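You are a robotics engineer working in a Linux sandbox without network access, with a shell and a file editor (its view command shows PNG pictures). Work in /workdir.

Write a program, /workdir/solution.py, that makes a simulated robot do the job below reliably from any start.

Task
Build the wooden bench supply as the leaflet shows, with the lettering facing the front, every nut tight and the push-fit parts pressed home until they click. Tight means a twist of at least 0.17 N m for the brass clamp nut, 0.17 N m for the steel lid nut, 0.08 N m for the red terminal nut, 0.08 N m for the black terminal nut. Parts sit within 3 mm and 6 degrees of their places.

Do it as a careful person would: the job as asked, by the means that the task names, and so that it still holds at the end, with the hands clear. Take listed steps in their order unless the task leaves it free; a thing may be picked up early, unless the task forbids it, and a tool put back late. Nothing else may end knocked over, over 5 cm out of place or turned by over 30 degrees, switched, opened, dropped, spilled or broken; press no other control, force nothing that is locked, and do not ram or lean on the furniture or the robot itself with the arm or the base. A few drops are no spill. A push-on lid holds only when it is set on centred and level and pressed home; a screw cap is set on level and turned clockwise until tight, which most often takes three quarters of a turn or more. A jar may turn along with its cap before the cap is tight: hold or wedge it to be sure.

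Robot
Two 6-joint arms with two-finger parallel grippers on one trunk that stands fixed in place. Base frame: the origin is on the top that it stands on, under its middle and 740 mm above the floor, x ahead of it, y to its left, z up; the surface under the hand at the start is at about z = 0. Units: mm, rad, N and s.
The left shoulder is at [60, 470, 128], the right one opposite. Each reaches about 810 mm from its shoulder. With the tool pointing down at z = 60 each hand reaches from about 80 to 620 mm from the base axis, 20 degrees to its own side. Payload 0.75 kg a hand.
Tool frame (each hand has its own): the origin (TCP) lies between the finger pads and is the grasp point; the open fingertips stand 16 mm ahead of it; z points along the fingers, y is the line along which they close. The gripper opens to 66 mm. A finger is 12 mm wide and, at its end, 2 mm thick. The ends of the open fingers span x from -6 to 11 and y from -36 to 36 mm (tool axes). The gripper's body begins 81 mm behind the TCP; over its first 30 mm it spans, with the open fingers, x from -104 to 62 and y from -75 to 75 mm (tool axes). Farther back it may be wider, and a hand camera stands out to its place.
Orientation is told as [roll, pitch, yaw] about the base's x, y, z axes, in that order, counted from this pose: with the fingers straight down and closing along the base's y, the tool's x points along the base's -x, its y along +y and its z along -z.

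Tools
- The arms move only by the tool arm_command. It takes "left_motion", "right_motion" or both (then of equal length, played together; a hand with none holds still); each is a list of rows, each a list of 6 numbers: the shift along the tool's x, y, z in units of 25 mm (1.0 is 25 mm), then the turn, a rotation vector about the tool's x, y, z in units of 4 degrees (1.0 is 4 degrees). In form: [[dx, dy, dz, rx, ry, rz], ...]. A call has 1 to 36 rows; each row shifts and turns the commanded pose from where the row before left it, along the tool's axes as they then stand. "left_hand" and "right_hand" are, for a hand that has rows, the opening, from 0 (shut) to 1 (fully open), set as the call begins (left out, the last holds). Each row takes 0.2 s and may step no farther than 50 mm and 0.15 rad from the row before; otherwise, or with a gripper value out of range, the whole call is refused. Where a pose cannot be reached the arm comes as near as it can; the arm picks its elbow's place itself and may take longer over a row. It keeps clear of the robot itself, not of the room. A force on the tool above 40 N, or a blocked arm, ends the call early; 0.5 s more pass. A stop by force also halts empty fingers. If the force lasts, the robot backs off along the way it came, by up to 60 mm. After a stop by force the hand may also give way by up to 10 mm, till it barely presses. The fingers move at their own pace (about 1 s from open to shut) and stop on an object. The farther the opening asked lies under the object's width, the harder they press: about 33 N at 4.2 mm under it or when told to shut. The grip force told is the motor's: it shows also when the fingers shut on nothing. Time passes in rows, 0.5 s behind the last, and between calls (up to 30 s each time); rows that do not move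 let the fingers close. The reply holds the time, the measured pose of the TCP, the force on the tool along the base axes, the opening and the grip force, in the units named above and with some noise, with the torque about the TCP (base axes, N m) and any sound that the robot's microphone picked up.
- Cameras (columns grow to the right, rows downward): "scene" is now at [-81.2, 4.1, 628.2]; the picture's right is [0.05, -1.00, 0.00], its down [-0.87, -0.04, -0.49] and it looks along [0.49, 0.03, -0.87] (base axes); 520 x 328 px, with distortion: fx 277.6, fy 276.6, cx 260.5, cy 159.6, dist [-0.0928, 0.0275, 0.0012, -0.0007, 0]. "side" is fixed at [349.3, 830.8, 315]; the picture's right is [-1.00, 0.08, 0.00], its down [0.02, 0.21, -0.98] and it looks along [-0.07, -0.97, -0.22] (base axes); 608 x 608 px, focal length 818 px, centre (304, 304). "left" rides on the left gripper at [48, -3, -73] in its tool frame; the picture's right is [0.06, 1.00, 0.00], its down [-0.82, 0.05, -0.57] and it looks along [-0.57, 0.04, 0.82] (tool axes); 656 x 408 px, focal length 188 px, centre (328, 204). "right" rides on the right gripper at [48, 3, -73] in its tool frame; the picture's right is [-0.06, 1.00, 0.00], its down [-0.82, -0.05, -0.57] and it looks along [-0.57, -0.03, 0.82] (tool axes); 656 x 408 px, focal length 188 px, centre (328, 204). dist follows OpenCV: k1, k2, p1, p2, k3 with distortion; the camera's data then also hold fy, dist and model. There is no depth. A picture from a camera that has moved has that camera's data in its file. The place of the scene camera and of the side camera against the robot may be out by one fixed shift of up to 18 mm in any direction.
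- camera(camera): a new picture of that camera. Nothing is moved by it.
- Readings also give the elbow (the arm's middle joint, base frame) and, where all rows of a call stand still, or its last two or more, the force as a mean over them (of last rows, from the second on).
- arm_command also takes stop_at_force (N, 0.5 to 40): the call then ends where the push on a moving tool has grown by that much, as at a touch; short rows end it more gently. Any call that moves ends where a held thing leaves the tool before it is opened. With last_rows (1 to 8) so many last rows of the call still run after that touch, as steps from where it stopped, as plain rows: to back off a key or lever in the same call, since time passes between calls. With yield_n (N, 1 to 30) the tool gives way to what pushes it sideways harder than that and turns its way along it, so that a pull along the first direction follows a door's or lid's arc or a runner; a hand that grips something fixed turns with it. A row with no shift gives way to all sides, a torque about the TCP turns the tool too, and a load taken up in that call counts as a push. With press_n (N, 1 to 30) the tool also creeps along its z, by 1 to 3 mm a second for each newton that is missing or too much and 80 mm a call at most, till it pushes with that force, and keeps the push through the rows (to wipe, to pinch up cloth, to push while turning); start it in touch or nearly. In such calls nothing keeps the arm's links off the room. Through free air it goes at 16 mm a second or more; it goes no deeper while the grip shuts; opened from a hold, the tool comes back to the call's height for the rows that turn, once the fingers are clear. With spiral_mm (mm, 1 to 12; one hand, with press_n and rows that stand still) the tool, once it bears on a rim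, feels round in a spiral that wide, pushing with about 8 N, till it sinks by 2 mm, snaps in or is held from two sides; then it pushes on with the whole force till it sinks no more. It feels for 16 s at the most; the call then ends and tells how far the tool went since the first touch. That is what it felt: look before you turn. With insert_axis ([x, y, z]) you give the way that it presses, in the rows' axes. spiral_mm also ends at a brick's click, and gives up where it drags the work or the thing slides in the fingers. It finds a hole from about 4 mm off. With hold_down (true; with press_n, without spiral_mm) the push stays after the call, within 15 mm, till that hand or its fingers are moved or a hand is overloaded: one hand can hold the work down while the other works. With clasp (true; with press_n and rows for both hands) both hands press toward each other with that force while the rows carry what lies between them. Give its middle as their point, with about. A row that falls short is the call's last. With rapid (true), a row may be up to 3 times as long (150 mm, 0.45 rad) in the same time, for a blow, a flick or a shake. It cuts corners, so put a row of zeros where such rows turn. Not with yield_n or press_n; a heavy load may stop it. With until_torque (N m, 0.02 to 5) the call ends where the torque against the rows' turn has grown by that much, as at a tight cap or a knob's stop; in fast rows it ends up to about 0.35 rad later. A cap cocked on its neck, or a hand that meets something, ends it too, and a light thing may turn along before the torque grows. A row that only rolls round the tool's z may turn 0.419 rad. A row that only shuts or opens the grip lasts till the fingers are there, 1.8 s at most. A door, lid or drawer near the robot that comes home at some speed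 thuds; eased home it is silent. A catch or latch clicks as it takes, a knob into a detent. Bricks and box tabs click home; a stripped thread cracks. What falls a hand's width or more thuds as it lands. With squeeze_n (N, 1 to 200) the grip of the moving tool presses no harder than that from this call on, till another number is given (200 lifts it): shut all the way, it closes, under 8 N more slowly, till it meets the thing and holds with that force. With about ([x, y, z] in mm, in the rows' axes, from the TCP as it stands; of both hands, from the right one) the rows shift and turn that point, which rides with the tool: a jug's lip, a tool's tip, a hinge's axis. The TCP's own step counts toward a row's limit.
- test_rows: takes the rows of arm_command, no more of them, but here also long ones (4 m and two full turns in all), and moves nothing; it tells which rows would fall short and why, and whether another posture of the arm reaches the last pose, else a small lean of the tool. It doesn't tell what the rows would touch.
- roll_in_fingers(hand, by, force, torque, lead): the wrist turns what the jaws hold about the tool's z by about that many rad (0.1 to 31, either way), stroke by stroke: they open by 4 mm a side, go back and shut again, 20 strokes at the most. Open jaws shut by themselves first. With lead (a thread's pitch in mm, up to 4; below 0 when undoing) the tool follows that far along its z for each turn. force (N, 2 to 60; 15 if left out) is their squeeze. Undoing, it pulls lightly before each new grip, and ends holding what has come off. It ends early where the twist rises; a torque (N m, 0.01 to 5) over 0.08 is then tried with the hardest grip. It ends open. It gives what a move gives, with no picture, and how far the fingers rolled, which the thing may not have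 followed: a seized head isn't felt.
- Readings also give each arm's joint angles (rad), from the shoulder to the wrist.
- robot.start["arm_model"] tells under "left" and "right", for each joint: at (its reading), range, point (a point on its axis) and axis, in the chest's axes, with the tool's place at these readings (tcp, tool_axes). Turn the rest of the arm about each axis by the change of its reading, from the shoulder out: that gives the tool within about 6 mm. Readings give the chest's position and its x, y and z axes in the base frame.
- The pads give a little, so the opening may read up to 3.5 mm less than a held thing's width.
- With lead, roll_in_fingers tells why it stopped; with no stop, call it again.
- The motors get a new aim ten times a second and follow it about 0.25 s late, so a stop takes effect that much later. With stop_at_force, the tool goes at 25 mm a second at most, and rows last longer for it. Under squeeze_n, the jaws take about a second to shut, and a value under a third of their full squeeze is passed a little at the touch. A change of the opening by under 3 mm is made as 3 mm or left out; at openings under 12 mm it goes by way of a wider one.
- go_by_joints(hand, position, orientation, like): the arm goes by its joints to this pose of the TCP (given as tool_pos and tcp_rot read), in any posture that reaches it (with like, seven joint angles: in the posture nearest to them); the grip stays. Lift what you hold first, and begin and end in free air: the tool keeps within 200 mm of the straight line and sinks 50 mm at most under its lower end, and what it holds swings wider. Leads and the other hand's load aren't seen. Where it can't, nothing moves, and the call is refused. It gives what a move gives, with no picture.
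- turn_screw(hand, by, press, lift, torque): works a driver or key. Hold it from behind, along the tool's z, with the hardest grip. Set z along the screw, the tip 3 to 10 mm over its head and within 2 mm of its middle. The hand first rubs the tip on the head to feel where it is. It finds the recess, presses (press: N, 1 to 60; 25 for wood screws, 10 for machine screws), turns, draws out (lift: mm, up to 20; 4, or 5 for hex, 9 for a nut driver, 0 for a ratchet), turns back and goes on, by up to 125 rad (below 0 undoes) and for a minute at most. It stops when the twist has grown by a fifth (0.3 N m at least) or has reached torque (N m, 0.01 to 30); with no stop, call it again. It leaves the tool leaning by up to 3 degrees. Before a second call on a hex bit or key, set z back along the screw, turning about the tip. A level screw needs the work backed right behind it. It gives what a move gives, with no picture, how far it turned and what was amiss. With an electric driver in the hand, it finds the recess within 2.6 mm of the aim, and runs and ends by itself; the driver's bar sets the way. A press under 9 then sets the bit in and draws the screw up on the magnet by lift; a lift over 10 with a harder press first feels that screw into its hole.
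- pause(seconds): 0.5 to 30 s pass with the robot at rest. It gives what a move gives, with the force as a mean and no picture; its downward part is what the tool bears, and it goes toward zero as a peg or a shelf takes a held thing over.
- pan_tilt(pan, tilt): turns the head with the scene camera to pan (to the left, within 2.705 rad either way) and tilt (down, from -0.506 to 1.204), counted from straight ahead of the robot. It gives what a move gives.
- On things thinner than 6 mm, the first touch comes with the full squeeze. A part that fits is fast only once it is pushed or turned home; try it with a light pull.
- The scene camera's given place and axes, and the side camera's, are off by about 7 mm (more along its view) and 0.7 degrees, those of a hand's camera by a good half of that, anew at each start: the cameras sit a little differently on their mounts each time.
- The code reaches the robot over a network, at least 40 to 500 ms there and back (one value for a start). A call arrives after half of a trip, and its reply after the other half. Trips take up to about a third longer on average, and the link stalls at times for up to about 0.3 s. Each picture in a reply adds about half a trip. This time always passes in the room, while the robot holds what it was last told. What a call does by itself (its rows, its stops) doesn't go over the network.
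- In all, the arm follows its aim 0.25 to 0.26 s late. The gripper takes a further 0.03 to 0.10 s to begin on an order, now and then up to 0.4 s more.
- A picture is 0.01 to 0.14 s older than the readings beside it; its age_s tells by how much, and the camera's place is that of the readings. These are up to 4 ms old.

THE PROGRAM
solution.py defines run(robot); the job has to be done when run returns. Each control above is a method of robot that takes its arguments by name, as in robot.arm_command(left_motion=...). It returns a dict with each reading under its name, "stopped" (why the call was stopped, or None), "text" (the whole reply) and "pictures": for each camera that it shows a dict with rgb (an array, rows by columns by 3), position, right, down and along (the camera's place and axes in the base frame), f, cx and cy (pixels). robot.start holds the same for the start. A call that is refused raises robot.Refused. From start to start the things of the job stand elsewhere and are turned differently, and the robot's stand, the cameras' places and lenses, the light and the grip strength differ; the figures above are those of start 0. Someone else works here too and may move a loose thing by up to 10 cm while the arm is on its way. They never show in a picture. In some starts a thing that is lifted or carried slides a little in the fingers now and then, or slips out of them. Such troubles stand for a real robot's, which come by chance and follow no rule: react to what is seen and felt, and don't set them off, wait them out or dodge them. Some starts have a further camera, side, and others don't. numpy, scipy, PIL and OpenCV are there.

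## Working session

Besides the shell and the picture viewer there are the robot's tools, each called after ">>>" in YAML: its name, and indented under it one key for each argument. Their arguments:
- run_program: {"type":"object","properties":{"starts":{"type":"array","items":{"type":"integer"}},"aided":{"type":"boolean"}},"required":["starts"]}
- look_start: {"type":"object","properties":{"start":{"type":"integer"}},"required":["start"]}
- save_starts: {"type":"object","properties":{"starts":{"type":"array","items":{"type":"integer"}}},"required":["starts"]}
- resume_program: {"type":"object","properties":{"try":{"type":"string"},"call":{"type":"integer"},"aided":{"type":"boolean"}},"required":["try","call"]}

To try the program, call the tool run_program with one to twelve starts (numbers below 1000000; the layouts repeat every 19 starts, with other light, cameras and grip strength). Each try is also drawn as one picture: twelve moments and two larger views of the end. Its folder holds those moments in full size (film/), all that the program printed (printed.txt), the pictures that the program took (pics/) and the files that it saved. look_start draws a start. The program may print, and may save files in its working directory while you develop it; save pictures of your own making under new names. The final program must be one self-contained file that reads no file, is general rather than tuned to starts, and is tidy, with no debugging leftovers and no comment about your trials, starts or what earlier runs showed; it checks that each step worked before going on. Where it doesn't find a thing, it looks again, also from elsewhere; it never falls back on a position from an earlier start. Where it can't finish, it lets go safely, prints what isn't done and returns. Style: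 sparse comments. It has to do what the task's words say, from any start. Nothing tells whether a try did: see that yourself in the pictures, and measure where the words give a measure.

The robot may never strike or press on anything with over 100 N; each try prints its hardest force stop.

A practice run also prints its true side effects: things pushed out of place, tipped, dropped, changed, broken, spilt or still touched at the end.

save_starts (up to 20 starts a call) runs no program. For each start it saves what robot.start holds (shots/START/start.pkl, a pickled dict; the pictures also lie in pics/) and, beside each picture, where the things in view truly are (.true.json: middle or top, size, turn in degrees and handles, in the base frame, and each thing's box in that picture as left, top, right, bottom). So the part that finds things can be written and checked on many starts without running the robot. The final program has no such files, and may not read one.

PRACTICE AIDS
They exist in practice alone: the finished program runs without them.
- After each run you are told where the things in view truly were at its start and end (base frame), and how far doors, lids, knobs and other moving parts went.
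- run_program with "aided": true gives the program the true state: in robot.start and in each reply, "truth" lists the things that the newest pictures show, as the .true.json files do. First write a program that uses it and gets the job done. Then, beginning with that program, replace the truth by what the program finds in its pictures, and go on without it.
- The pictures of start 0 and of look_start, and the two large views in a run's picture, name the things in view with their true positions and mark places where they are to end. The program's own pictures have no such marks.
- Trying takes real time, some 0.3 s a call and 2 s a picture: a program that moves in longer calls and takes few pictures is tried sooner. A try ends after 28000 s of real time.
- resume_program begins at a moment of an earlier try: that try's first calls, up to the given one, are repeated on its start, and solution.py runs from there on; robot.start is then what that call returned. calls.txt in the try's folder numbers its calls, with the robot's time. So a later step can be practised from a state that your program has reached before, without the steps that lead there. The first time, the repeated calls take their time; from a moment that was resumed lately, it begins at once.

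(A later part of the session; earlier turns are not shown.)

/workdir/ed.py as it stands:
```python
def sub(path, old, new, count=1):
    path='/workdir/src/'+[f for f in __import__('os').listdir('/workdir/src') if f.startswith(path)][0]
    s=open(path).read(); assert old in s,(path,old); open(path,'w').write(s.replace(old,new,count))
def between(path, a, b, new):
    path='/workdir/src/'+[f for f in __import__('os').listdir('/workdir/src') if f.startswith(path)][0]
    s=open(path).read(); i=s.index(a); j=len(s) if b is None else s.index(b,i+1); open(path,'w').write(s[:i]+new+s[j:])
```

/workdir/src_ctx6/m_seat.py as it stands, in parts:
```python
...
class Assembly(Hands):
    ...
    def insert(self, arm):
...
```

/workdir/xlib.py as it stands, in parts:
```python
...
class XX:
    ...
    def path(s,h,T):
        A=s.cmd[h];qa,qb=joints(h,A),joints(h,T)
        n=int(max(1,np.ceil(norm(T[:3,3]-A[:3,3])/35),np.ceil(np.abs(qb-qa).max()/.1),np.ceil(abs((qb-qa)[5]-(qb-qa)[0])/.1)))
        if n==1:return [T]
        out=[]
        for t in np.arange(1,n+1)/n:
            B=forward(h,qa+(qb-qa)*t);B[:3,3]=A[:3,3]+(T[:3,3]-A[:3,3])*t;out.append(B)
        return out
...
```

>>> run_program:
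  starts: [38,39,40,41,42,43,44,45,46,47,48,49]
  aided: true

```text
start 38: the program ran to its end; ended at 250 s after 115 calls; force stops 0; side effects: ws toroid is still touched; picture: runs/031_start38/film.png
truly, at the start (base frame, mm): plywood supply case middle [278.0, -5.0, 46.0], turned -94.0 degrees; ring transformer middle [138.0, 317.0, 15.0], turned -79.0 degrees; steel clamp disc middle [223.0, 221.0, 18.0], turned -90.0 degrees; green regulator board middle [450.0, 2.0, 17.0], turned 12.0 degrees; cream front panel middle [433.0, 193.0, 36.0], turned -90.0 degrees; black back panel middle [478.0, 193.0, 36.0], turned -90.0 degrees; plywood supply lid middle [360.0, -185.0, 17.0], turned -91.0 degrees; brass clamp nut middle [314.0, 103.0, 8.0], turned -92.0 degrees; blue smoothing capacitor middle [403.0, 278.0, 11.0], turned 75.0 degrees; finned heat sink middle [303.0, 274.0, 9.0], turned -49.0 degrees; steel lid nut middle [459.0, 71.0, 8.0], turned -81.0 degrees; steel lid nut middle [416.0, -30.0, 8.0], turned -125.0 degrees; black panel voltmeter middle [363.0, -355.0, 12.0], turned -114.0 degrees; red rocker switch middle [273.0, -322.0, 8.0], turned 151.0 degrees; blue charging outlet middle [154.0, -74.0, 8.0], turned -159.0 degrees; white voltage knob middle [150.0, -363.0, 9.0], turned 122.0 degrees
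truly, at the end (base frame, mm): plywood supply case middle [278.0, -5.0, 46.0], turned -94.0 degrees; ring transformer middle [136.0, 323.0, 36.0], turned -80.0 degrees; steel clamp disc middle [223.0, 221.0, 18.0], turned -90.0 degrees; green regulator board middle [450.0, 2.0, 17.0], turned 12.0 degrees; cream front panel middle [433.0, 193.0, 36.0], turned -90.0 degrees; black back panel middle [478.0, 193.0, 36.0], turned -90.0 degrees; plywood supply lid middle [360.0, -185.0, 17.0], turned -91.0 degrees; brass clamp nut middle [314.0, 103.0, 8.0], turned -92.0 degrees; blue smoothing capacitor middle [403.0, 278.0, 11.0], turned 75.0 degrees; finned heat sink middle [303.0, 274.0, 9.0], turned -49.0 degrees; steel lid nut middle [459.0, 71.0, 8.0], turned -81.0 degrees; steel lid nut middle [416.0, -30.0, 8.0], turned -125.0 degrees; black panel voltmeter middle [363.0, -355.0, 12.0], turned -114.0 degrees; red rocker switch middle [273.0, -322.0, 8.0], turned 151.0 degrees; blue charging outlet middle [154.0, -74.0, 8.0], turned -159.0 degrees; white voltage knob middle [150.0, -363.0, 9.0], turned 122.0 degrees
missing [] {'left': 150.0, 'right': np.float64(80.0)}
 /workdir/runs/031_start38
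#115 transformer TypeError 
    try: return _fit(job,p)
                ~~~~^^^^^^^
  File "solution.py", line 2186, in fit_part
    self.present(arm)
    ~~~~~~~~~~~~^^^^^
  File "solution.py", line 2329, in g
    b=before(*a,**k);r=f(*a,**k);after(r,b,*a,**k);return r
                       ~^^^^^^^^
  File "solution.py", line 1982, in present
    for height in (safe, rise)[safe < rise + 20:]:
                  ~~~~~~~~~~~~^^^^^^^^^^^^^^^^^^^
TypeError: slice indices must be integers or None or have an __index__ method

start 39: the program ran to its end; ended at 240 s after 116 calls; force stops 0; side effects: ws toroid is still touched; picture: runs/031_start39/film.png
truly, at the start (base frame, mm): plywood supply case middle [221.0, 48.0, 46.0], turned -84.0 degrees; ring transformer middle [334.0, 398.0, 15.0], turned -108.0 degrees; steel clamp disc middle [189.0, 278.0, 18.0], turned -88.0 degrees; green regulator board middle [173.0, 269.0, 26.0], turned 94.0 degrees; cream front panel middle [399.0, 258.0, 36.0], turned -88.0 degrees; black back panel middle [444.0, 259.0, 36.0], turned -88.0 degrees; plywood supply lid middle [325.0, -145.0, 17.0], turned -100.0 degrees; brass clamp nut middle [248.0, 161.0, 8.0], turned -90.0 degrees; blue smoothing capacitor middle [388.0, 64.0, 11.0], turned -18.0 degrees; finned heat sink middle [507.0, 304.0, 9.0], turned 140.0 degrees; steel lid nut middle [381.0, 157.0, 8.0], turned 78.0 degrees; steel lid nut middle [355.0, -11.0, 8.0], turned -7.0 degrees; black panel voltmeter middle [140.0, -73.0, 12.0], turned -20.0 degrees; red rocker switch middle [342.0, 91.0, 8.0], turned -105.0 degrees; blue charging outlet middle [232.0, -329.0, 8.0], turned -15.0 degrees; white voltage knob middle [73.0, -171.0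, 9.0], turned -177.0 degrees
truly, at the end (base frame, mm): plywood supply case middle [221.0, 48.0, 46.0], turned -84.0 degrees; ring transformer middle [330.0, 398.0, 37.0], turned -108.0 degrees; steel clamp disc middle [189.0, 278.0, 18.0], turned -88.0 degrees; green regulator board middle [173.0, 269.0, 26.0], turned 94.0 degrees; cream front panel middle [399.0, 258.0, 36.0], turned -88.0 degrees; black back panel middle [444.0, 259.0, 36.0], turned -88.0 degrees; plywood supply lid middle [325.0, -145.0, 17.0], turned -100.0 degrees; brass clamp nut middle [248.0, 161.0, 8.0], turned -90.0 degrees; blue smoothing capacitor middle [388.0, 64.0, 11.0], turned -18.0 degrees; finned heat sink middle [507.0, 304.0, 9.0], turned 140.0 degrees; steel lid nut middle [381.0, 157.0, 8.0], turned 78.0 degrees; steel lid nut middle [355.0, -11.0, 8.0], turned -7.0 degrees; black panel voltmeter middle [140.0, -73.0, 12.0], turned -20.0 degrees; red rocker switch middle [342.0, 91.0, 8.0], turned -105.0 degrees; blue charging outlet middle [232.0, -329.0, 8.0], turned -15.0 degrees; white voltage knob middle [73.0, -171.0, 9.0], turned -177.0 degrees
missing [] {'left': 150.0, 'right': np.float64(40.0)}
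late /workdir/runs/031_start39
#116 transformer TypeError 
    try: return _fit(job,p)
                ~~~~^^^^^^^
  File "solution.py", line 2186, in fit_part
    self.present(arm)
    ~~~~~~~~~~~~^^^^^
  File "solution.py", line 2329, in g
    b=before(*a,**k);r=f(*a,**k);after(r,b,*a,**k);return r
                       ~^^^^^^^^
  File "solution.py", line 1982, in present
    for height in (safe, rise)[safe < rise + 20:]:
                  ~~~~~~~~~~~~^^^^^^^^^^^^^^^^^^^
TypeError: slice indices must be integers or None or have an __index__ method

start 40: the program ran to its end; ended at 230 s after 136 calls; force stops 0; side effects: ws toroid is still touched; picture: runs/031_start40/film.png
truly, at the start (base frame, mm): plywood supply case middle [335.0, -59.0, 46.0], turned -89.0 degrees; ring transformer middle [138.0, -23.0, 15.0], turned -125.0 degrees; steel clamp disc middle [273.0, 171.0, 18.0], turned -90.0 degrees; green regulator board middle [379.0, 262.0, 8.0], turned 98.0 degrees; cream front panel middle [483.0, 143.0, 36.0], turned -90.0 degrees; black back panel middle [528.0, 143.0, 36.0], turned -90.0 degrees; plywood supply lid middle [439.0, -287.0, 17.0], turned 134.0 degrees; brass clamp nut middle [321.0, 53.0, 8.0], turned -92.0 degrees; blue smoothing capacitor middle [220.0, 227.0, 11.0], turned 53.0 degrees; finned heat sink middle [416.0, 58.0, 9.0], turned 179.0 degrees; steel lid nut middle [469.0, -116.0, 8.0], turned 95.0 degrees; steel lid nut middle [494.0, -26.0, 8.0], turned 37.0 degrees; black panel voltmeter middle [138.0, -154.0, 12.0], turned 170.0 degrees; red rocker switch middle [84.0, -257.0, 8.0], turned 71.0 degrees; blue charging outlet middle [155.0, -213.0, 8.0], turned -60.0 degrees; white voltage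 knob middle [525.0, -109.0, 9.0], turned -29.0 degrees
truly, at the end (base frame, mm): plywood supply case middle [320.0, -89.0, 46.0], turned -89.0 degrees; ring transformer middle [137.0, -29.0, 34.0], turned -125.0 degrees; steel clamp disc middle [273.0, 171.0, 18.0], turned -90.0 degrees; green regulator board middle [379.0, 262.0, 8.0], turned 98.0 degrees; cream front panel middle [483.0, 143.0, 36.0], turned -90.0 degrees; black back panel middle [528.0, 143.0, 36.0], turned -90.0 degrees; plywood supply lid middle [439.0, -287.0, 17.0], turned 134.0 degrees; brass clamp nut middle [321.0, 53.0, 8.0], turned -92.0 degrees; blue smoothing capacitor middle [220.0, 227.0, 11.0], turned 53.0 degrees; finned heat sink middle [416.0, 58.0, 9.0], turned 179.0 degrees; steel lid nut middle [469.0, -116.0, 8.0], turned 95.0 degrees; steel lid nut middle [494.0, -26.0, 8.0], turned 37.0 degrees; black panel voltmeter middle [138.0, -154.0, 12.0], turned 170.0 degrees; red rocker switch middle [84.0, -257.0, 8.0], turned 71.0 degrees; blue charging outlet middle [155.0, -213.0, 8.0], turned -60.0 degrees; white voltage knob middle [525.0, -109.0, 9.0], turned -29.0 degrees
missing [] {'left': 150.0, 'right': np.float64(132.0)}
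 /workdir/runs/031_start40
   ! case moved [-15. -30.   0.] by call 112
#136 transformer TypeError 
    try: return _fit(job,p)
                ~~~~^^^^^^^
  File "solution.py", line 2186, in fit_part
    self.present(arm)
    ~~~~~~~~~~~~^^^^^
  File "solution.py", line 2329, in g
    b=before(*a,**k);r=f(*a,**k);after(r,b,*a,**k);return r
                       ~^^^^^^^^
  File "solution.py", line 1982, in present
    for height in (safe, rise)[safe < rise + 20:]:
                  ~~~~~~~~~~~~^^^^^^^^^^^^^^^^^^^
TypeError: slice indices must be integers or None or have an __index__ method

start 41: the program ran to its end; ended at 754 s after 374 calls; force stops 0; side effects: none; picture: runs/031_start41/film.png
truly, at the start (base frame, mm): plywood supply case middle [335.0, 50.0, 46.0], turned -85.0 degrees; ring transformer middle [188.0, 86.0, 15.0], turned -100.0 degrees; steel clamp disc middle [277.0, 308.0, 18.0], turned -92.0 degrees; green regulator board middle [177.0, 235.0, 8.0], turned -12.0 degrees; cream front panel middle [486.0, 273.0, 36.0], turned -92.0 degrees; black back panel middle [531.0, 272.0, 36.0], turned -92.0 degrees; plywood supply lid middle [399.0, -144.0, 17.0], turned -91.0 degrees; brass clamp nut middle [297.0, 169.0, 8.0], turned -73.0 degrees; blue smoothing capacitor middle [443.0, 207.0, 15.0], turned -26.0 degrees; finned heat sink middle [208.0, 170.0, 9.0], turned -89.0 degrees; steel lid nut middle [463.0, 124.0, 8.0], turned -54.0 degrees; steel lid nut middle [485.0, 0.0, 8.0], turned -89.0 degrees; black panel voltmeter middle [268.0, -382.0, 12.0], turned 164.0 degrees; red rocker switch middle [246.0, -128.0, 8.0], turned -122.0 degrees; blue charging outlet middle [264.0, -264.0, 8.0], turned -74.0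 degrees; white voltage knob middle [362.0, -305.0, 9.0], turned 52.0 degrees
truly, at the end (base frame, mm): plywood supply case middle [320.0, 27.0, 46.0], turned -89.0 degrees; ring transformer middle [93.0, -193.0, 29.0], turned -147.0 degrees; steel clamp disc middle [277.0, 308.0, 18.0], turned -92.0 degrees; green regulator board middle [177.0, 235.0, 8.0], turned -12.0 degrees; cream front panel middle [486.0, 273.0, 36.0], turned -92.0 degrees; black back panel middle [531.0, 272.0, 36.0], turned -92.0 degrees; plywood supply lid middle [399.0, -144.0, 17.0], turned -91.0 degrees; brass clamp nut middle [297.0, 169.0, 8.0], turned -73.0 degrees; blue smoothing capacitor middle [443.0, 207.0, 15.0], turned -26.0 degrees; finned heat sink middle [208.0, 170.0, 9.0], turned -89.0 degrees; steel lid nut middle [463.0, 124.0, 8.0], turned -54.0 degrees; steel lid nut middle [485.0, 0.0, 8.0], turned -89.0 degrees; black panel voltmeter middle [268.0, -382.0, 12.0], turned 164.0 degrees; red rocker switch middle [246.0, -128.0, 8.0], turned -122.0 degrees; blue charging outlet middle [264.0, -264.0, 8.0], turned -74.0 degrees; white voltage knob middle [362.0, -305.0, 9.0], turned 52.0 degrees
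missing [] {'left': 150.0, 'right': np.float64(36.0)}
late /workdir/runs/031_start41
   ! case moved [ -1. -12.  -6.] by call 112
While fitting the transformer: the transformer could not be taken.
While fitting the transformer: the transformer could not be taken.
   ! case moved [-9. -5.  1.] by call 307
While fitting the transformer: the transformer could not be taken.
#374 transformer Trouble

start 42: the program ran to its end; ended at 454 s after 236 calls; force stops 0; side effects: ws toroid is still touched; picture: runs/031_start42/film.png
truly, at the start (base frame, mm): plywood supply case middle [331.0, -64.0, 46.0], turned -92.0 degrees; ring transformer middle [151.0, -17.0, 15.0], turned -96.0 degrees; steel clamp disc middle [273.0, 171.0, 18.0], turned -90.0 degrees; green regulator board middle [486.0, -106.0, 18.0], turned 67.0 degrees; cream front panel middle [483.0, 143.0, 36.0], turned -90.0 degrees; black back panel middle [528.0, 143.0, 36.0], turned -90.0 degrees; plywood supply lid middle [440.0, -276.0, 17.0], turned -179.0 degrees; brass clamp nut middle [385.0, 55.0, 8.0], turned -99.0 degrees; blue smoothing capacitor middle [180.0, 191.0, 11.0], turned 143.0 degrees; finned heat sink middle [266.0, 250.0, 9.0], turned 165.0 degrees; steel lid nut middle [480.0, 5.0, 8.0], turned -13.0 degrees; steel lid nut middle [462.0, -134.0, 8.0], turned -162.0 degrees; black panel voltmeter middle [93.0, -309.0, 12.0], turned 26.0 degrees; red rocker switch middle [227.0, -468.0, 8.0], turned -69.0 degrees; blue charging outlet middle [197.0, -162.0, 8.0], turned -141.0 degrees; white voltage knob middle [186.0, -228.0, 9.0], turned 73.0 degrees
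truly, at the end (base frame, mm): plywood supply case middle [320.0, -74.0, 46.0], turned -91.0 degrees; ring transformer middle [269.0, -319.0, 36.0], turned -57.0 degrees; steel clamp disc middle [273.0, 171.0, 18.0], turned -90.0 degrees; green regulator board middle [486.0, -106.0, 18.0], turned 67.0 degrees; cream front panel middle [483.0, 143.0, 36.0], turned -90.0 degrees; black back panel middle [528.0, 143.0, 36.0], turned -90.0 degrees; plywood supply lid middle [440.0, -276.0, 17.0], turned -179.0 degrees; brass clamp nut middle [385.0, 55.0, 8.0], turned -99.0 degrees; blue smoothing capacitor middle [180.0, 191.0, 11.0], turned 143.0 degrees; finned heat sink middle [266.0, 250.0, 9.0], turned 165.0 degrees; steel lid nut middle [480.0, 5.0, 8.0], turned -13.0 degrees; steel lid nut middle [462.0, -134.0, 8.0], turned -162.0 degrees; black panel voltmeter middle [93.0, -309.0, 12.0], turned 26.0 degrees; red rocker switch middle [227.0, -468.0, 8.0], turned -69.0 degrees; blue charging outlet middle [197.0, -162.0, 8.0], turned -141.0 degrees; white voltage knob middle [186.0, -228.0, 9.0], turned 73.0 degrees
missing ['lid nut'] {'left': 150.0, 'right': np.float64(136.0)}
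 /workdir/runs/031_start42
   ! case moved [-11. -10.   1.] by call 115
#236 transformer TypeError 
    try: return _fit(job,p)
                ~~~~^^^^^^^
  File "solution.py", line 2186, in fit_part
    self.present(arm)
    ~~~~~~~~~~~~^^^^^
  File "solution.py", line 2329, in g
    b=before(*a,**k);r=f(*a,**k);after(r,b,*a,**k);return r
                       ~^^^^^^^^
  File "solution.py", line 1982, in present
    for height in (safe, rise)[safe < rise + 20:]:
                  ~~~~~~~~~~~~^^^^^^^^^^^^^^^^^^^
TypeError: slice indices must be integers or None or have an __index__ method

start 43: the program ran to its end; ended at 207 s after 118 calls; force stops 0; side effects: ws toroid is still touched; picture: runs/031_start43/film.png
truly, at the start (base frame, mm): plywood supply case middle [266.0, -36.0, 46.0], turned -88.0 degrees; ring transformer middle [121.0, 315.0, 15.0], turned -114.0 degrees; steel clamp disc middle [235.0, 213.0, 18.0], turned -91.0 degrees; green regulator board middle [125.0, 198.0, 8.0], turned -2.0 degrees; cream front panel middle [445.0, 181.0, 36.0], turned -91.0 degrees; black back panel middle [490.0, 180.0, 36.0], turned -91.0 degrees; plywood supply lid middle [396.0, -236.0, 17.0], turned -91.0 degrees; brass clamp nut middle [345.0, 82.0, 8.0], turned -170.0 degrees; blue smoothing capacitor middle [483.0, -25.0, 11.0], turned -45.0 degrees; finned heat sink middle [387.0, 287.0, 9.0], turned 76.0 degrees; steel lid nut middle [458.0, 61.0, 8.0], turned 24.0 degrees; steel lid nut middle [434.0, -91.0, 8.0], turned 120.0 degrees; black panel voltmeter middle [160.0, -356.0, 12.0], turned 1.0 degrees; red rocker switch middle [132.0, -79.0, 8.0], turned -154.0 degrees; blue charging outlet middle [256.0, -358.0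, 8.0], turned 1.0 degrees; white voltage knob middle [426.0, 15.0, 9.0], turned -159.0 degrees
truly, at the end (base frame, mm): plywood supply case middle [266.0, -36.0, 46.0], turned -88.0 degrees; ring transformer middle [119.0, 320.0, 36.0], turned -114.0 degrees; steel clamp disc middle [235.0, 213.0, 18.0], turned -91.0 degrees; green regulator board middle [125.0, 198.0, 8.0], turned -2.0 degrees; cream front panel middle [445.0, 181.0, 36.0], turned -91.0 degrees; black back panel middle [490.0, 180.0, 36.0], turned -91.0 degrees; plywood supply lid middle [396.0, -236.0, 17.0], turned -91.0 degrees; brass clamp nut middle [345.0, 82.0, 8.0], turned -170.0 degrees; blue smoothing capacitor middle [483.0, -25.0, 11.0], turned -45.0 degrees; finned heat sink middle [387.0, 287.0, 9.0], turned 76.0 degrees; steel lid nut middle [458.0, 61.0, 8.0], turned 24.0 degrees; steel lid nut middle [434.0, -91.0, 8.0], turned 120.0 degrees; black panel voltmeter middle [160.0, -356.0, 12.0], turned 1.0 degrees; red rocker switch middle [132.0, -79.0, 8.0], turned -154.0 degrees; blue charging outlet middle [256.0, -358.0, 8.0], turned 1.0 degrees; white voltage knob middle [426.0, 15.0, 9.0], turned -159.0 degrees
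missing [] {'left': 150.0, 'right': np.float64(84.0)}
late /workdir/runs/031_start43
#118 transformer TypeError 
    try: return _fit(job,p)
                ~~~~^^^^^^^
  File "solution.py", line 2186, in fit_part
    self.present(arm)
    ~~~~~~~~~~~~^^^^^
  File "solution.py", line 2329, in g
    b=before(*a,**k);r=f(*a,**k);after(r,b,*a,**k);return r
                       ~^^^^^^^^
  File "solution.py", line 1982, in present
    for height in (safe, rise)[safe < rise + 20:]:
                  ~~~~~~~~~~~~^^^^^^^^^^^^^^^^^^^
TypeError: slice indices must be integers or None or have an __index__ method

start 44: the program ran to its end; ended at 255 s after 138 calls; force stops 0; side effects: ws toroid is still touched; picture: runs/031_start44/film.png
truly, at the start (base frame, mm): plywood supply case middle [355.0, -65.0, 46.0], turned -95.0 degrees; ring transformer middle [182.0, 78.0, 15.0], turned -131.0 degrees; steel clamp disc middle [268.0, 190.0, 18.0], turned -91.0 degrees; green regulator board middle [424.0, 268.0, 11.0], turned -97.0 degrees; cream front panel middle [478.0, 159.0, 36.0], turned -91.0 degrees; black back panel middle [523.0, 158.0, 36.0], turned -91.0 degrees; plywood supply lid middle [385.0, -293.0, 17.0], turned -179.0 degrees; brass clamp nut middle [229.0, -16.0, 8.0], turned -72.0 degrees; blue smoothing capacitor middle [293.0, 259.0, 11.0], turned -127.0 degrees; finned heat sink middle [273.0, 104.0, 9.0], turned -40.0 degrees; steel lid nut middle [484.0, -79.0, 8.0], turned 9.0 degrees; steel lid nut middle [531.0, -51.0, 8.0], turned -76.0 degrees; black panel voltmeter middle [148.0, -199.0, 12.0], turned 113.0 degrees; red rocker switch middle [437.0, -441.0, 8.0], turned 96.0 degrees; blue charging outlet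 middle [239.0, -245.0, 8.0], turned -151.0 degrees; white voltage knob middle [89.0, -215.0, 9.0], turned 84.0 degrees
truly, at the end (base frame, mm): plywood supply case middle [339.0, -87.0, 46.0], turned -102.0 degrees; ring transformer middle [180.0, 74.0, 32.0], turned -131.0 degrees; steel clamp disc middle [268.0, 190.0, 18.0], turned -91.0 degrees; green regulator board middle [424.0, 268.0, 11.0], turned -97.0 degrees; cream front panel middle [478.0, 159.0, 36.0], turned -91.0 degrees; black back panel middle [523.0, 158.0, 36.0], turned -91.0 degrees; plywood supply lid middle [385.0, -293.0, 17.0], turned -179.0 degrees; brass clamp nut middle [229.0, -16.0, 8.0], turned -72.0 degrees; blue smoothing capacitor middle [293.0, 259.0, 11.0], turned -127.0 degrees; finned heat sink middle [273.0, 104.0, 9.0], turned -40.0 degrees; steel lid nut middle [484.0, -79.0, 8.0], turned 9.0 degrees; steel lid nut middle [531.0, -51.0, 8.0], turned -76.0 degrees; black panel voltmeter middle [148.0, -199.0, 12.0], turned 113.0 degrees; red rocker switch middle [437.0, -441.0, 8.0], turned 96.0 degrees; blue charging outlet middle [239.0, -245.0, 8.0], turned -151.0 degrees; white voltage knob middle [89.0, -215.0, 9.0], turned 84.0 degrees
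missing [] {'left': 150.0, 'right': np.float64(128.0)}
 /workdir/runs/031_start44
   ! case moved [-16. -22.  -6.] by call 115
#138 transformer TypeError 
    try: return _fit(job,p)
                ~~~~^^^^^^^
  File "solution.py", line 2186, in fit_part
    self.present(arm)
    ~~~~~~~~~~~~^^^^^
  File "solution.py", line 2329, in g
    b=before(*a,**k);r=f(*a,**k);after(r,b,*a,**k);return r
                       ~^^^^^^^^
  File "solution.py", line 1982, in present
    for height in (safe, rise)[safe < rise + 20:]:
                  ~~~~~~~~~~~~^^^^^^^^^^^^^^^^^^^
TypeError: slice indices must be integers or None or have an __index__ method

start 45: the program ran to its end; ended at 230 s after 113 calls; force stops 0; side effects: ws toroid is still touched; picture: runs/031_start45/film.png
truly, at the start (base frame, mm): plywood supply case middle [301.0, -66.0, 46.0], turned -89.0 degrees; ring transformer middle [153.0, 69.0, 15.0], turned -88.0 degrees; steel clamp disc middle [245.0, 185.0, 18.0], turned -87.0 degrees; green regulator board middle [130.0, 174.0, 8.0], turned -130.0 degrees; cream front panel middle [456.0, 170.0, 36.0], turned -87.0 degrees; black back panel middle [501.0, 173.0, 36.0], turned -87.0 degrees; plywood supply lid middle [396.0, -333.0, 17.0], turned -88.0 degrees; brass clamp nut middle [238.0, 64.0, 8.0], turned 22.0 degrees; blue smoothing capacitor middle [191.0, 267.0, 11.0], turned -45.0 degrees; finned heat sink middle [259.0, 234.0, 9.0], turned 3.0 degrees; steel lid nut middle [384.0, 40.0, 8.0], turned 89.0 degrees; steel lid nut middle [375.0, -204.0, 8.0], turned -78.0 degrees; black panel voltmeter middle [227.0, -265.0, 12.0], turned 16.0 degrees; red rocker switch middle [305.0, -218.0, 8.0], turned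 -47.0 degrees; blue charging outlet middle [115.0, -353.0, 8.0], turned 114.0 degrees; white voltage knob middle [54.0, -68.0, 9.0], turned -142.0 degrees
truly, at the end (base frame, mm): plywood supply case middle [301.0, -66.0, 46.0], turned -89.0 degrees; ring transformer middle [151.0, 62.0, 29.0], turned -88.0 degrees; steel clamp disc middle [245.0, 185.0, 18.0], turned -87.0 degrees; green regulator board middle [130.0, 174.0, 8.0], turned -130.0 degrees; cream front panel middle [456.0, 170.0, 36.0], turned -87.0 degrees; black back panel middle [501.0, 173.0, 36.0], turned -87.0 degrees; plywood supply lid middle [396.0, -333.0, 17.0], turned -88.0 degrees; brass clamp nut middle [238.0, 64.0, 8.0], turned 22.0 degrees; blue smoothing capacitor middle [191.0, 267.0, 11.0], turned -45.0 degrees; finned heat sink middle [259.0, 234.0, 9.0], turned 3.0 degrees; steel lid nut middle [384.0, 40.0, 8.0], turned 89.0 degrees; steel lid nut middle [375.0, -204.0, 8.0], turned -78.0 degrees; black panel voltmeter middle [227.0, -265.0, 12.0], turned 16.0 degrees; red rocker switch middle [305.0, -218.0, 8.0], turned -47.0 degrees; blue charging outlet middle [115.0, -353.0, 8.0], turned 114.0 degrees; white voltage knob middle [54.0, -68.0, 9.0], turned -142.0 degrees
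missing [] {'left': 150.0, 'right': np.float64(128.0)}
late /workdir/runs/031_start45
#113 transformer TypeError 
    try: return _fit(job,p)
                ~~~~^^^^^^^
  File "solution.py", line 2186, in fit_part
    self.present(arm)
    ~~~~~~~~~~~~^^^^^
  File "solution.py", line 2329, in g
    b=before(*a,**k);r=f(*a,**k);after(r,b,*a,**k);return r
                       ~^^^^^^^^
  File "solution.py", line 1982, in present
    for height in (safe, rise)[safe < rise + 20:]:
                  ~~~~~~~~~~~~^^^^^^^^^^^^^^^^^^^
TypeError: slice indices must be integers or None or have an __index__ method

start 46: the program ran to its end; ended at 229 s after 118 calls; force stops 0; side effects: ws toroid is still touched; picture: runs/031_start46/film.png
truly, at the start (base frame, mm): plywood supply case middle [190.0, -75.0, 46.0], turned 90.0 degrees; ring transformer middle [109.0, 58.0, 15.0], turned -107.0 degrees; steel clamp disc middle [203.0, 164.0, 18.0], turned -89.0 degrees; green regulator board middle [325.0, 120.0, 24.0], turned 155.0 degrees; cream front panel middle [413.0, 141.0, 36.0], turned -89.0 degrees; black back panel middle [458.0, 142.0, 36.0], turned -89.0 degrees; plywood supply lid middle [372.0, -378.0, 17.0], turned 164.0 degrees; brass clamp nut middle [276.0, 33.0, 8.0], turned -116.0 degrees; blue smoothing capacitor middle [551.0, 118.0, 11.0], turned 32.0 degrees; finned heat sink middle [218.0, 265.0, 9.0], turned 122.0 degrees; steel lid nut middle [346.0, -92.0, 8.0], turned 100.0 degrees; steel lid nut middle [427.0, -155.0, 8.0], turned 115.0 degrees; black panel voltmeter middle [231.0, -441.0, 12.0], turned 20.0 degrees; red rocker switch middle [253.0, -232.0, 8.0], turned 82.0 degrees; blue charging outlet middle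 [106.0, -325.0, 8.0], turned -74.0 degrees; white voltage knob middle [33.0, -273.0, 9.0], turned -63.0 degrees
truly, at the end (base frame, mm): plywood supply case middle [190.0, -75.0, 46.0], turned 90.0 degrees; ring transformer middle [108.0, 54.0, 32.0], turned -107.0 degrees; steel clamp disc middle [203.0, 164.0, 18.0], turned -89.0 degrees; green regulator board middle [325.0, 120.0, 24.0], turned 155.0 degrees; cream front panel middle [413.0, 141.0, 36.0], turned -89.0 degrees; black back panel middle [458.0, 142.0, 36.0], turned -89.0 degrees; plywood supply lid middle [372.0, -378.0, 17.0], turned 164.0 degrees; brass clamp nut middle [276.0, 33.0, 8.0], turned -116.0 degrees; blue smoothing capacitor middle [551.0, 118.0, 11.0], turned 32.0 degrees; finned heat sink middle [218.0, 265.0, 9.0], turned 122.0 degrees; steel lid nut middle [346.0, -92.0, 8.0], turned 100.0 degrees; steel lid nut middle [427.0, -155.0, 8.0], turned 115.0 degrees; black panel voltmeter middle [231.0, -441.0, 12.0], turned 20.0 degrees; blue charging outlet middle [106.0, -325.0, 8.0], turned -74.0 degrees; white voltage knob middle [33.0, -273.0, 9.0], turned -63.0 degrees; red terminal nut middle [330.0, -248.0, 9.0], turned 90.0 degrees
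missing [] {'left': 150.0, 'right': np.float64(132.0)}
 /workdir/runs/031_start46
#118 transformer TypeError 
    try: return _fit(job,p)
                ~~~~^^^^^^^
  File "solution.py", line 2186, in fit_part
    self.present(arm)
    ~~~~~~~~~~~~^^^^^
  File "solution.py", line 2329, in g
    b=before(*a,**k);r=f(*a,**k);after(r,b,*a,**k);return r
                       ~^^^^^^^^
  File "solution.py", line 1982, in present
    for height in (safe, rise)[safe < rise + 20:]:
                  ~~~~~~~~~~~~^^^^^^^^^^^^^^^^^^^
TypeError: slice indices must be integers or None or have an __index__ method

start 47: the program ran to its end; ended at 199 s after 118 calls; force stops 0; side effects: ws toroid is still touched; picture: runs/031_start47/film.png
truly, at the start (base frame, mm): plywood supply case middle [207.0, -68.0, 46.0], turned -84.0 degrees; ring transformer middle [103.0, 79.0, 15.0], turned -63.0 degrees; steel clamp disc middle [179.0, 214.0, 18.0], turned -89.0 degrees; green regulator board middle [123.0, 252.0, 8.0], turned -113.0 degrees; cream front panel middle [390.0, 192.0, 36.0], turned -89.0 degrees; black back panel middle [435.0, 193.0, 36.0], turned -89.0 degrees; plywood supply lid middle [372.0, -276.0, 17.0], turned -177.0 degrees; brass clamp nut middle [205.0, 73.0, 8.0], turned -174.0 degrees; blue smoothing capacitor middle [448.0, 38.0, 11.0], turned 92.0 degrees; finned heat sink middle [349.0, 39.0, 9.0], turned -113.0 degrees; steel lid nut middle [420.0, -47.0, 8.0], turned -125.0 degrees; steel lid nut middle [407.0, -108.0, 8.0], turned -73.0 degrees; black panel voltmeter middle [195.0, -245.0, 12.0], turned -142.0 degrees; red rocker switch middle [331.0, -127.0, 8.0], turned 117.0 degrees; blue charging outlet middle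 [258.0, -336.0, 8.0], turned -112.0 degrees; white voltage knob middle [56.0, -216.0, 9.0], turned -131.0 degrees
truly, at the end (base frame, mm): plywood supply case middle [207.0, -68.0, 46.0], turned -84.0 degrees; ring transformer middle [102.0, 76.0, 32.0], turned -63.0 degrees; steel clamp disc middle [179.0, 214.0, 18.0], turned -89.0 degrees; green regulator board middle [123.0, 252.0, 8.0], turned -113.0 degrees; cream front panel middle [390.0, 192.0, 36.0], turned -89.0 degrees; black back panel middle [435.0, 193.0, 36.0], turned -89.0 degrees; plywood supply lid middle [372.0, -276.0, 17.0], turned -177.0 degrees; brass clamp nut middle [205.0, 73.0, 8.0], turned -174.0 degrees; blue smoothing capacitor middle [448.0, 38.0, 11.0], turned 92.0 degrees; finned heat sink middle [349.0, 39.0, 9.0], turned -113.0 degrees; steel lid nut middle [420.0, -47.0, 8.0], turned -125.0 degrees; steel lid nut middle [407.0, -108.0, 8.0], turned -73.0 degrees; black panel voltmeter middle [195.0, -245.0, 12.0], turned -142.0 degrees; red rocker switch middle [331.0, -127.0, 8.0], turned 117.0 degrees; blue charging outlet middle [258.0, -336.0, 8.0], turned -112.0 degrees; white voltage knob middle [56.0, -216.0, 9.0], turned -131.0 degrees
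missing [] {'left': 150.0, 'right': np.float64(136.0)}
late /workdir/runs/031_start47
#118 transformer TypeError 
    try: return _fit(job,p)
                ~~~~^^^^^^^
  File "solution.py", line 2186, in fit_part
    self.present(arm)
    ~~~~~~~~~~~~^^^^^
  File "solution.py", line 2329, in g
    b=before(*a,**k);r=f(*a,**k);after(r,b,*a,**k);return r
                       ~^^^^^^^^
  File "solution.py", line 1982, in present
    for height in (safe, rise)[safe < rise + 20:]:
                  ~~~~~~~~~~~~^^^^^^^^^^^^^^^^^^^
TypeError: slice indices must be integers or None or have an __index__ method

start 48: the program ran to its end; ended at 226 s after 137 calls; force stops 0; side effects: ws toroid is still touched; picture: runs/031_start48/film.png
truly, at the start (base frame, mm): plywood supply case middle [295.0, -56.0, 46.0], turned -97.0 degrees; ring transformer middle [230.0, 90.0, 15.0], turned -85.0 degrees; steel clamp disc middle [273.0, 171.0, 18.0], turned -90.0 degrees; green regulator board middle [599.0, 181.0, 8.0], turned 110.0 degrees; cream front panel middle [483.0, 144.0, 36.0], turned -90.0 degrees; black back panel middle [528.0, 144.0, 36.0], turned -90.0 degrees; plywood supply lid middle [411.0, -384.0, 17.0], turned 13.0 degrees; brass clamp nut middle [446.0, 18.0, 8.0], turned -82.0 degrees; blue smoothing capacitor middle [195.0, 233.0, 11.0], turned -38.0 degrees; finned heat sink middle [482.0, 251.0, 9.0], turned -35.0 degrees; steel lid nut middle [507.0, 34.0, 8.0], turned 66.0 degrees; steel lid nut middle [454.0, -214.0, 8.0], turned -163.0 degrees; black panel voltmeter middle [512.0, -94.0, 12.0], turned -14.0 degrees; red rocker switch middle [179.0, -315.0, 8.0], turned -7.0 degrees; blue charging outlet middle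 [343.0, -232.0, 8.0], turned 48.0 degrees; white voltage knob middle [284.0, -210.0, 9.0], turned -128.0 degrees
truly, at the end (base frame, mm): plywood supply case middle [298.0, -67.0, 46.0], turned -97.0 degrees; ring transformer middle [229.0, 87.0, 30.0], turned -85.0 degrees; steel clamp disc middle [273.0, 171.0, 18.0], turned -90.0 degrees; green regulator board middle [599.0, 181.0, 8.0], turned 110.0 degrees; cream front panel middle [483.0, 144.0, 36.0], turned -90.0 degrees; black back panel middle [528.0, 144.0, 36.0], turned -90.0 degrees; plywood supply lid middle [411.0, -384.0, 17.0], turned 13.0 degrees; brass clamp nut middle [446.0, 18.0, 8.0], turned -82.0 degrees; blue smoothing capacitor middle [195.0, 233.0, 11.0], turned -38.0 degrees; finned heat sink middle [482.0, 251.0, 9.0], turned -35.0 degrees; steel lid nut middle [507.0, 34.0, 8.0], turned 66.0 degrees; steel lid nut middle [454.0, -214.0, 8.0], turned -163.0 degrees; black panel voltmeter middle [512.0, -94.0, 12.0], turned -14.0 degrees; red rocker switch middle [179.0, -315.0, 8.0], turned -7.0 degrees; blue charging outlet middle [343.0, -232.0, 8.0], turned 48.0 degrees; white voltage knob middle [284.0, -210.0, 9.0], turned -128.0 degrees
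missing [] {'left': 150.0, 'right': np.float64(132.0)}
 /workdir/runs/031_start48
   ! case moved [  3. -11.   0.] by call 112
#137 transformer TypeError 
    try: return _fit(job,p)
                ~~~~^^^^^^^
  File "solution.py", line 2186, in fit_part
    self.present(arm)
    ~~~~~~~~~~~~^^^^^
  File "solution.py", line 2329, in g
    b=before(*a,**k);r=f(*a,**k);after(r,b,*a,**k);return r
                       ~^^^^^^^^
  File "solution.py", line 1982, in present
    for height in (safe, rise)[safe < rise + 20:]:
                  ~~~~~~~~~~~~^^^^^^^^^^^^^^^^^^^
TypeError: slice indices must be integers or None or have an __index__ method

start 49: the program ran to its end; ended at 452 s after 250 calls; force stops 0; side effects: ws toroid is still touched; picture: runs/031_start49/film.png
truly, at the start (base frame, mm): plywood supply case middle [194.0, -85.0, 46.0], turned -70.0 degrees; ring transformer middle [214.0, 277.0, 15.0], turned -62.0 degrees; steel clamp disc middle [173.0, 171.0, 18.0], turned -90.0 degrees; green regulator board middle [494.0, 175.0, 8.0], turned 64.0 degrees; cream front panel middle [383.0, 143.0, 36.0], turned -90.0 degrees; black back panel middle [428.0, 143.0, 36.0], turned -90.0 degrees; plywood supply lid middle [360.0, -334.0, 17.0], turned 16.0 degrees; brass clamp nut middle [227.0, 51.0, 8.0], turned 148.0 degrees; blue smoothing capacitor middle [441.0, -68.0, 11.0], turned 109.0 degrees; finned heat sink middle [78.0, 146.0, 9.0], turned -33.0 degrees; steel lid nut middle [382.0, 0.0, 8.0], turned 33.0 degrees; steel lid nut middle [363.0, -127.0, 8.0], turned 24.0 degrees; black panel voltmeter middle [430.0, -5.0, 12.0], turned 88.0 degrees; red rocker switch middle [353.0, -191.0, 8.0], turned -40.0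 degrees; blue charging outlet middle [109.0, -218.0, 8.0], turned -141.0 degrees; white voltage knob middle [330.0, 17.0, 9.0], turned -4.0 degrees
truly, at the end (base frame, mm): plywood supply case middle [194.0, -85.0, 46.0], turned -70.0 degrees; ring transformer middle [123.0, 55.0, 31.0], turned 35.0 degrees; steel clamp disc middle [173.0, 171.0, 18.0], turned -90.0 degrees; green regulator board middle [494.0, 175.0, 8.0], turned 64.0 degrees; cream front panel middle [383.0, 143.0, 36.0], turned -90.0 degrees; black back panel middle [428.0, 143.0, 36.0], turned -90.0 degrees; plywood supply lid middle [360.0, -334.0, 17.0], turned 16.0 degrees; brass clamp nut middle [227.0, 51.0, 8.0], turned 148.0 degrees; blue smoothing capacitor middle [441.0, -68.0, 11.0], turned 109.0 degrees; finned heat sink middle [78.0, 146.0, 9.0], turned -33.0 degrees; steel lid nut middle [382.0, 0.0, 8.0], turned 33.0 degrees; steel lid nut middle [363.0, -127.0, 8.0], turned 24.0 degrees; black panel voltmeter middle [430.0, -5.0, 12.0], turned 88.0 degrees; red rocker switch middle [353.0, -191.0, 8.0], turned -40.0 degrees; blue charging outlet middle [109.0, -218.0, 8.0], turned -141.0 degrees; white voltage knob middle [330.0, 17.0, 9.0], turned -4.0 degrees
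missing [] {'left': 150.0, 'right': np.float64(132.0)}
late /workdir/runs/031_start49
While fitting the transformer: the transformer did not come between the fingers.
While fitting the transformer: the transformer did not come between the fingers.
#250 transformer TypeError 
    try: return _fit(job,p)
                ~~~~^^^^^^^
  File "solution.py", line 2186, in fit_part
    self.present(arm)
    ~~~~~~~~~~~~^^^^^
  File "solution.py", line 2329, in g
    b=before(*a,**k);r=f(*a,**k);after(r,b,*a,**k);return r
                       ~^^^^^^^^
  File "solution.py", line 1982, in present
    for height in (safe, rise)[safe < rise + 20:]:
                  ~~~~~~~~~~~~^^^^^^^^^^^^^^^^^^^
TypeError: slice indices must be integers or None or have an __index__ method
```

```bash
cd /workdir; tail -n 12 /tmp/mon.txt | tr '\n' ';'; echo; python3 - <<'EOF'
import sys; sys.path.insert(0,'/workdir')
from ed import *
sub('m_',"for height in (safe, rise)[safe < rise + 20:]:","for height in (safe, rise) if safe > rise + 20 else (rise,):")
EOF
for s in 41 42 49; do echo "--- $s"; grep -v 'dip\|close_in' runs/031_start$s/notes.txt | cut -c1-110 | head -24; done
```

```text
00:27:59 1391 0.23 25;00:28:59 1534 1.33 25;00:29:59 1905 4.60 25;00:30:59 2132 12.15 25;00:31:59 1905 13.89 21;00:32:59 1655 7.67 19;00:33:59 803 2.95 7;00:34:59 790 1.42 7;00:35:59 649 0.62 6;00:36:59 506 0.27 4;00:37:59 499 0.17 3;00:38:59 502 0.06 3;
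--- 41
ck prep 99
#105    track case 0.58 n908 [-0.5  0.  -0.1 -0.1  0.3 -0.1]
   ! case moved [ -1. -12.  -6.] by call 112
#117    track case 0.62 n429 [ 0.6 -1.   1.3 -0.9  0.1  0.6]
#122  measure transformer False -0.17 [0. 0. 0. 0. 0. 0.]
#122 fetch transformer left False lean 0 
#133 find done
#138  measure transformer True 0.61 [-0.7  0.  -0.3 -0.6 -0.3  0. ]
#146    hold 0.47 [ 1.1 -0.1 -0.1 -0.  -2.1 -0.1] 56.6
#146 fetch transformer left True lean 45 [ 1.1 -0.1  0.2 -0.  -1.9 -0.1]
#148    hold 0.42 [-1.9  0.1  1.5 -0.1  1.3 -0.1] 56.6
#157       ! the left forearm leant on something, up to 4 N
#159 put_down done
#165  measure transformer True 0.55 [   8.6  -20.3    0.4    6.4   10.  -179.3]
#165 fetch transformer right False lean 45 
#171  measure transformer True 0.54 [ -15.    24.6    2.6   -5.3    0.9 -178. ]
#171 fetch transformer left False lean 45 
#177  measure transformer True 0.61 [ 15.2 -24.8  -2.2   0.6   2.5 179. ]
#177 fetch transformer right False lean 36 
#183  measure transformer True 0.55 [ -15.3   24.     2.1   -7.2   -6.8 -177.9]
#183 fetch transformer left False lean 46 
#189  measure transformer True 0.57 [ 15.2 -23.5  -3.    2.6  -1.9 179. ]
#189 fetch transformer right False lean 44 
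#195  measure transformer True 0.54 [-14.6  23.9   2.7  -2.7  -4.  179.2]
--- 42
ck prep 99
#105    track case 0.61 n829 [ 0.6 -0.2  0.1 -0.1 -0.2  0.1]
   ! case moved [-11. -10.   1.] by call 115
#120    track case 0.65 n364 [ 0.4 -1.6  0.3 -0.5 -0.1  0.3]
#126  measure transformer False -0.23 [0. 0. 0. 0. 0. 0.]
#126 fetch transformer right False lean 0 
#137 find done
#143  measure transformer True 0.60 [ 0.2  0.3 -1.8  6.6 -3.  -0.1]
#143 fetch transformer left False lean 44 
#148  measure transformer True 0.59 [ 0.1  0.3 -2.1 -6.6  4.2  0. ]
#148 fetch transformer left False lean 40 
#153  measure transformer True 0.55 [ 0.4  0.   1.1 -2.4 -0.4  0. ]
#162    hold 0.37 [-0.1 -0.1 -0.1  0.3 -2.   0.1] 55.7
#162 fetch transformer left True lean 3 [-0.2 -0.1 -0.9  0.3 -2.3  0.1]
#164    hold 0.51 [-0.2  0.1  0.5 -0.1 -0.6  0. ] 55.7
#171 put_down done
#176  measure transformer True 0.62 [-1.7  2.1  0.3 -0.8 -0.9 -0. ]
#184    hold 0.44 [-1.8 -0.2  1.9  0.2  7.   0.1] 56.6
#184 fetch transformer left True lean 45 [-2.1 -0.2  1.7  0.2  6.6  0.1]
#186    hold 0.53 [-1.3  0.   0.6  0.1  3.   0.2] 56.6
#195 put_down done
#201  measure transformer True 0.49 [-4.4 -1.8 -0.5 -8.  -3.9 -1.5]
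#213    hold 0.49 [-1.4 -0.2 -0.2 -0.  -2.3 -0.1] 55.9
#213 fetch transformer right True lean 45 [-2.  -0.2 -0.9 -0.  -2.1 -0.1]
--- 49
ck prep 99
#105  measure transformer False -0.22 [0. 0. 0. 0. 0. 0.]
#105 fetch transformer left False lean 6 
#116 find done
#121  measure transformer True 0.57 [-0.2  0.4  0.5 -3.3 -0.6 -0. ]
#129    hold 0.47 [-1.7  0.1  0.6 -0.1  2.1 -0. ] 55.4
#129 fetch transformer left True lean 35 [-1.7  0.1  0.2 -0.1  2.3 -0. ]
#131    hold 0.50 [-2.3  0.3  7.6 -0.3 -0.4 -0.4] 55.4
#140 put_down done
#145  measure transformer True 0.60 [ -7.8 -23.2   0.8  -3.3  -1.4 179.2]
#160 TROUBLE the transformer did not come between the fingers
#167  measure transformer False -0.17 [0. 0. 0. 0. 0. 0.]
#167 fetch transformer left False lean 44 
#176 find done
#181  measure transformer True 0.52 [ -0.7  29.2  -0.7   8.3   1.4 179.3]
#190 TROUBLE the transformer did not come between the fingers
#197  measure transformer False -0.02 [0. 0. 0. 0. 0. 0.]
#197 fetch transformer left False lean 45 
#208 find done
#213  measure transformer True 0.51 [   7.1   27.7   -1.4    4.2   -3.2 -178.6]
#223    hold 0.27 [ 1.7  0.6 -0.8 -0.9  2.   1.1] 56.6
#223 fetch transformer left True lean 43 [ 2.2  0.6 -1.7 -0.9  1.9  1.1]
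#225    hold 0.24 [ 0.  -0.1  0.1  0.1  0.4 -0. ] 56.0
#232 put_down done
```

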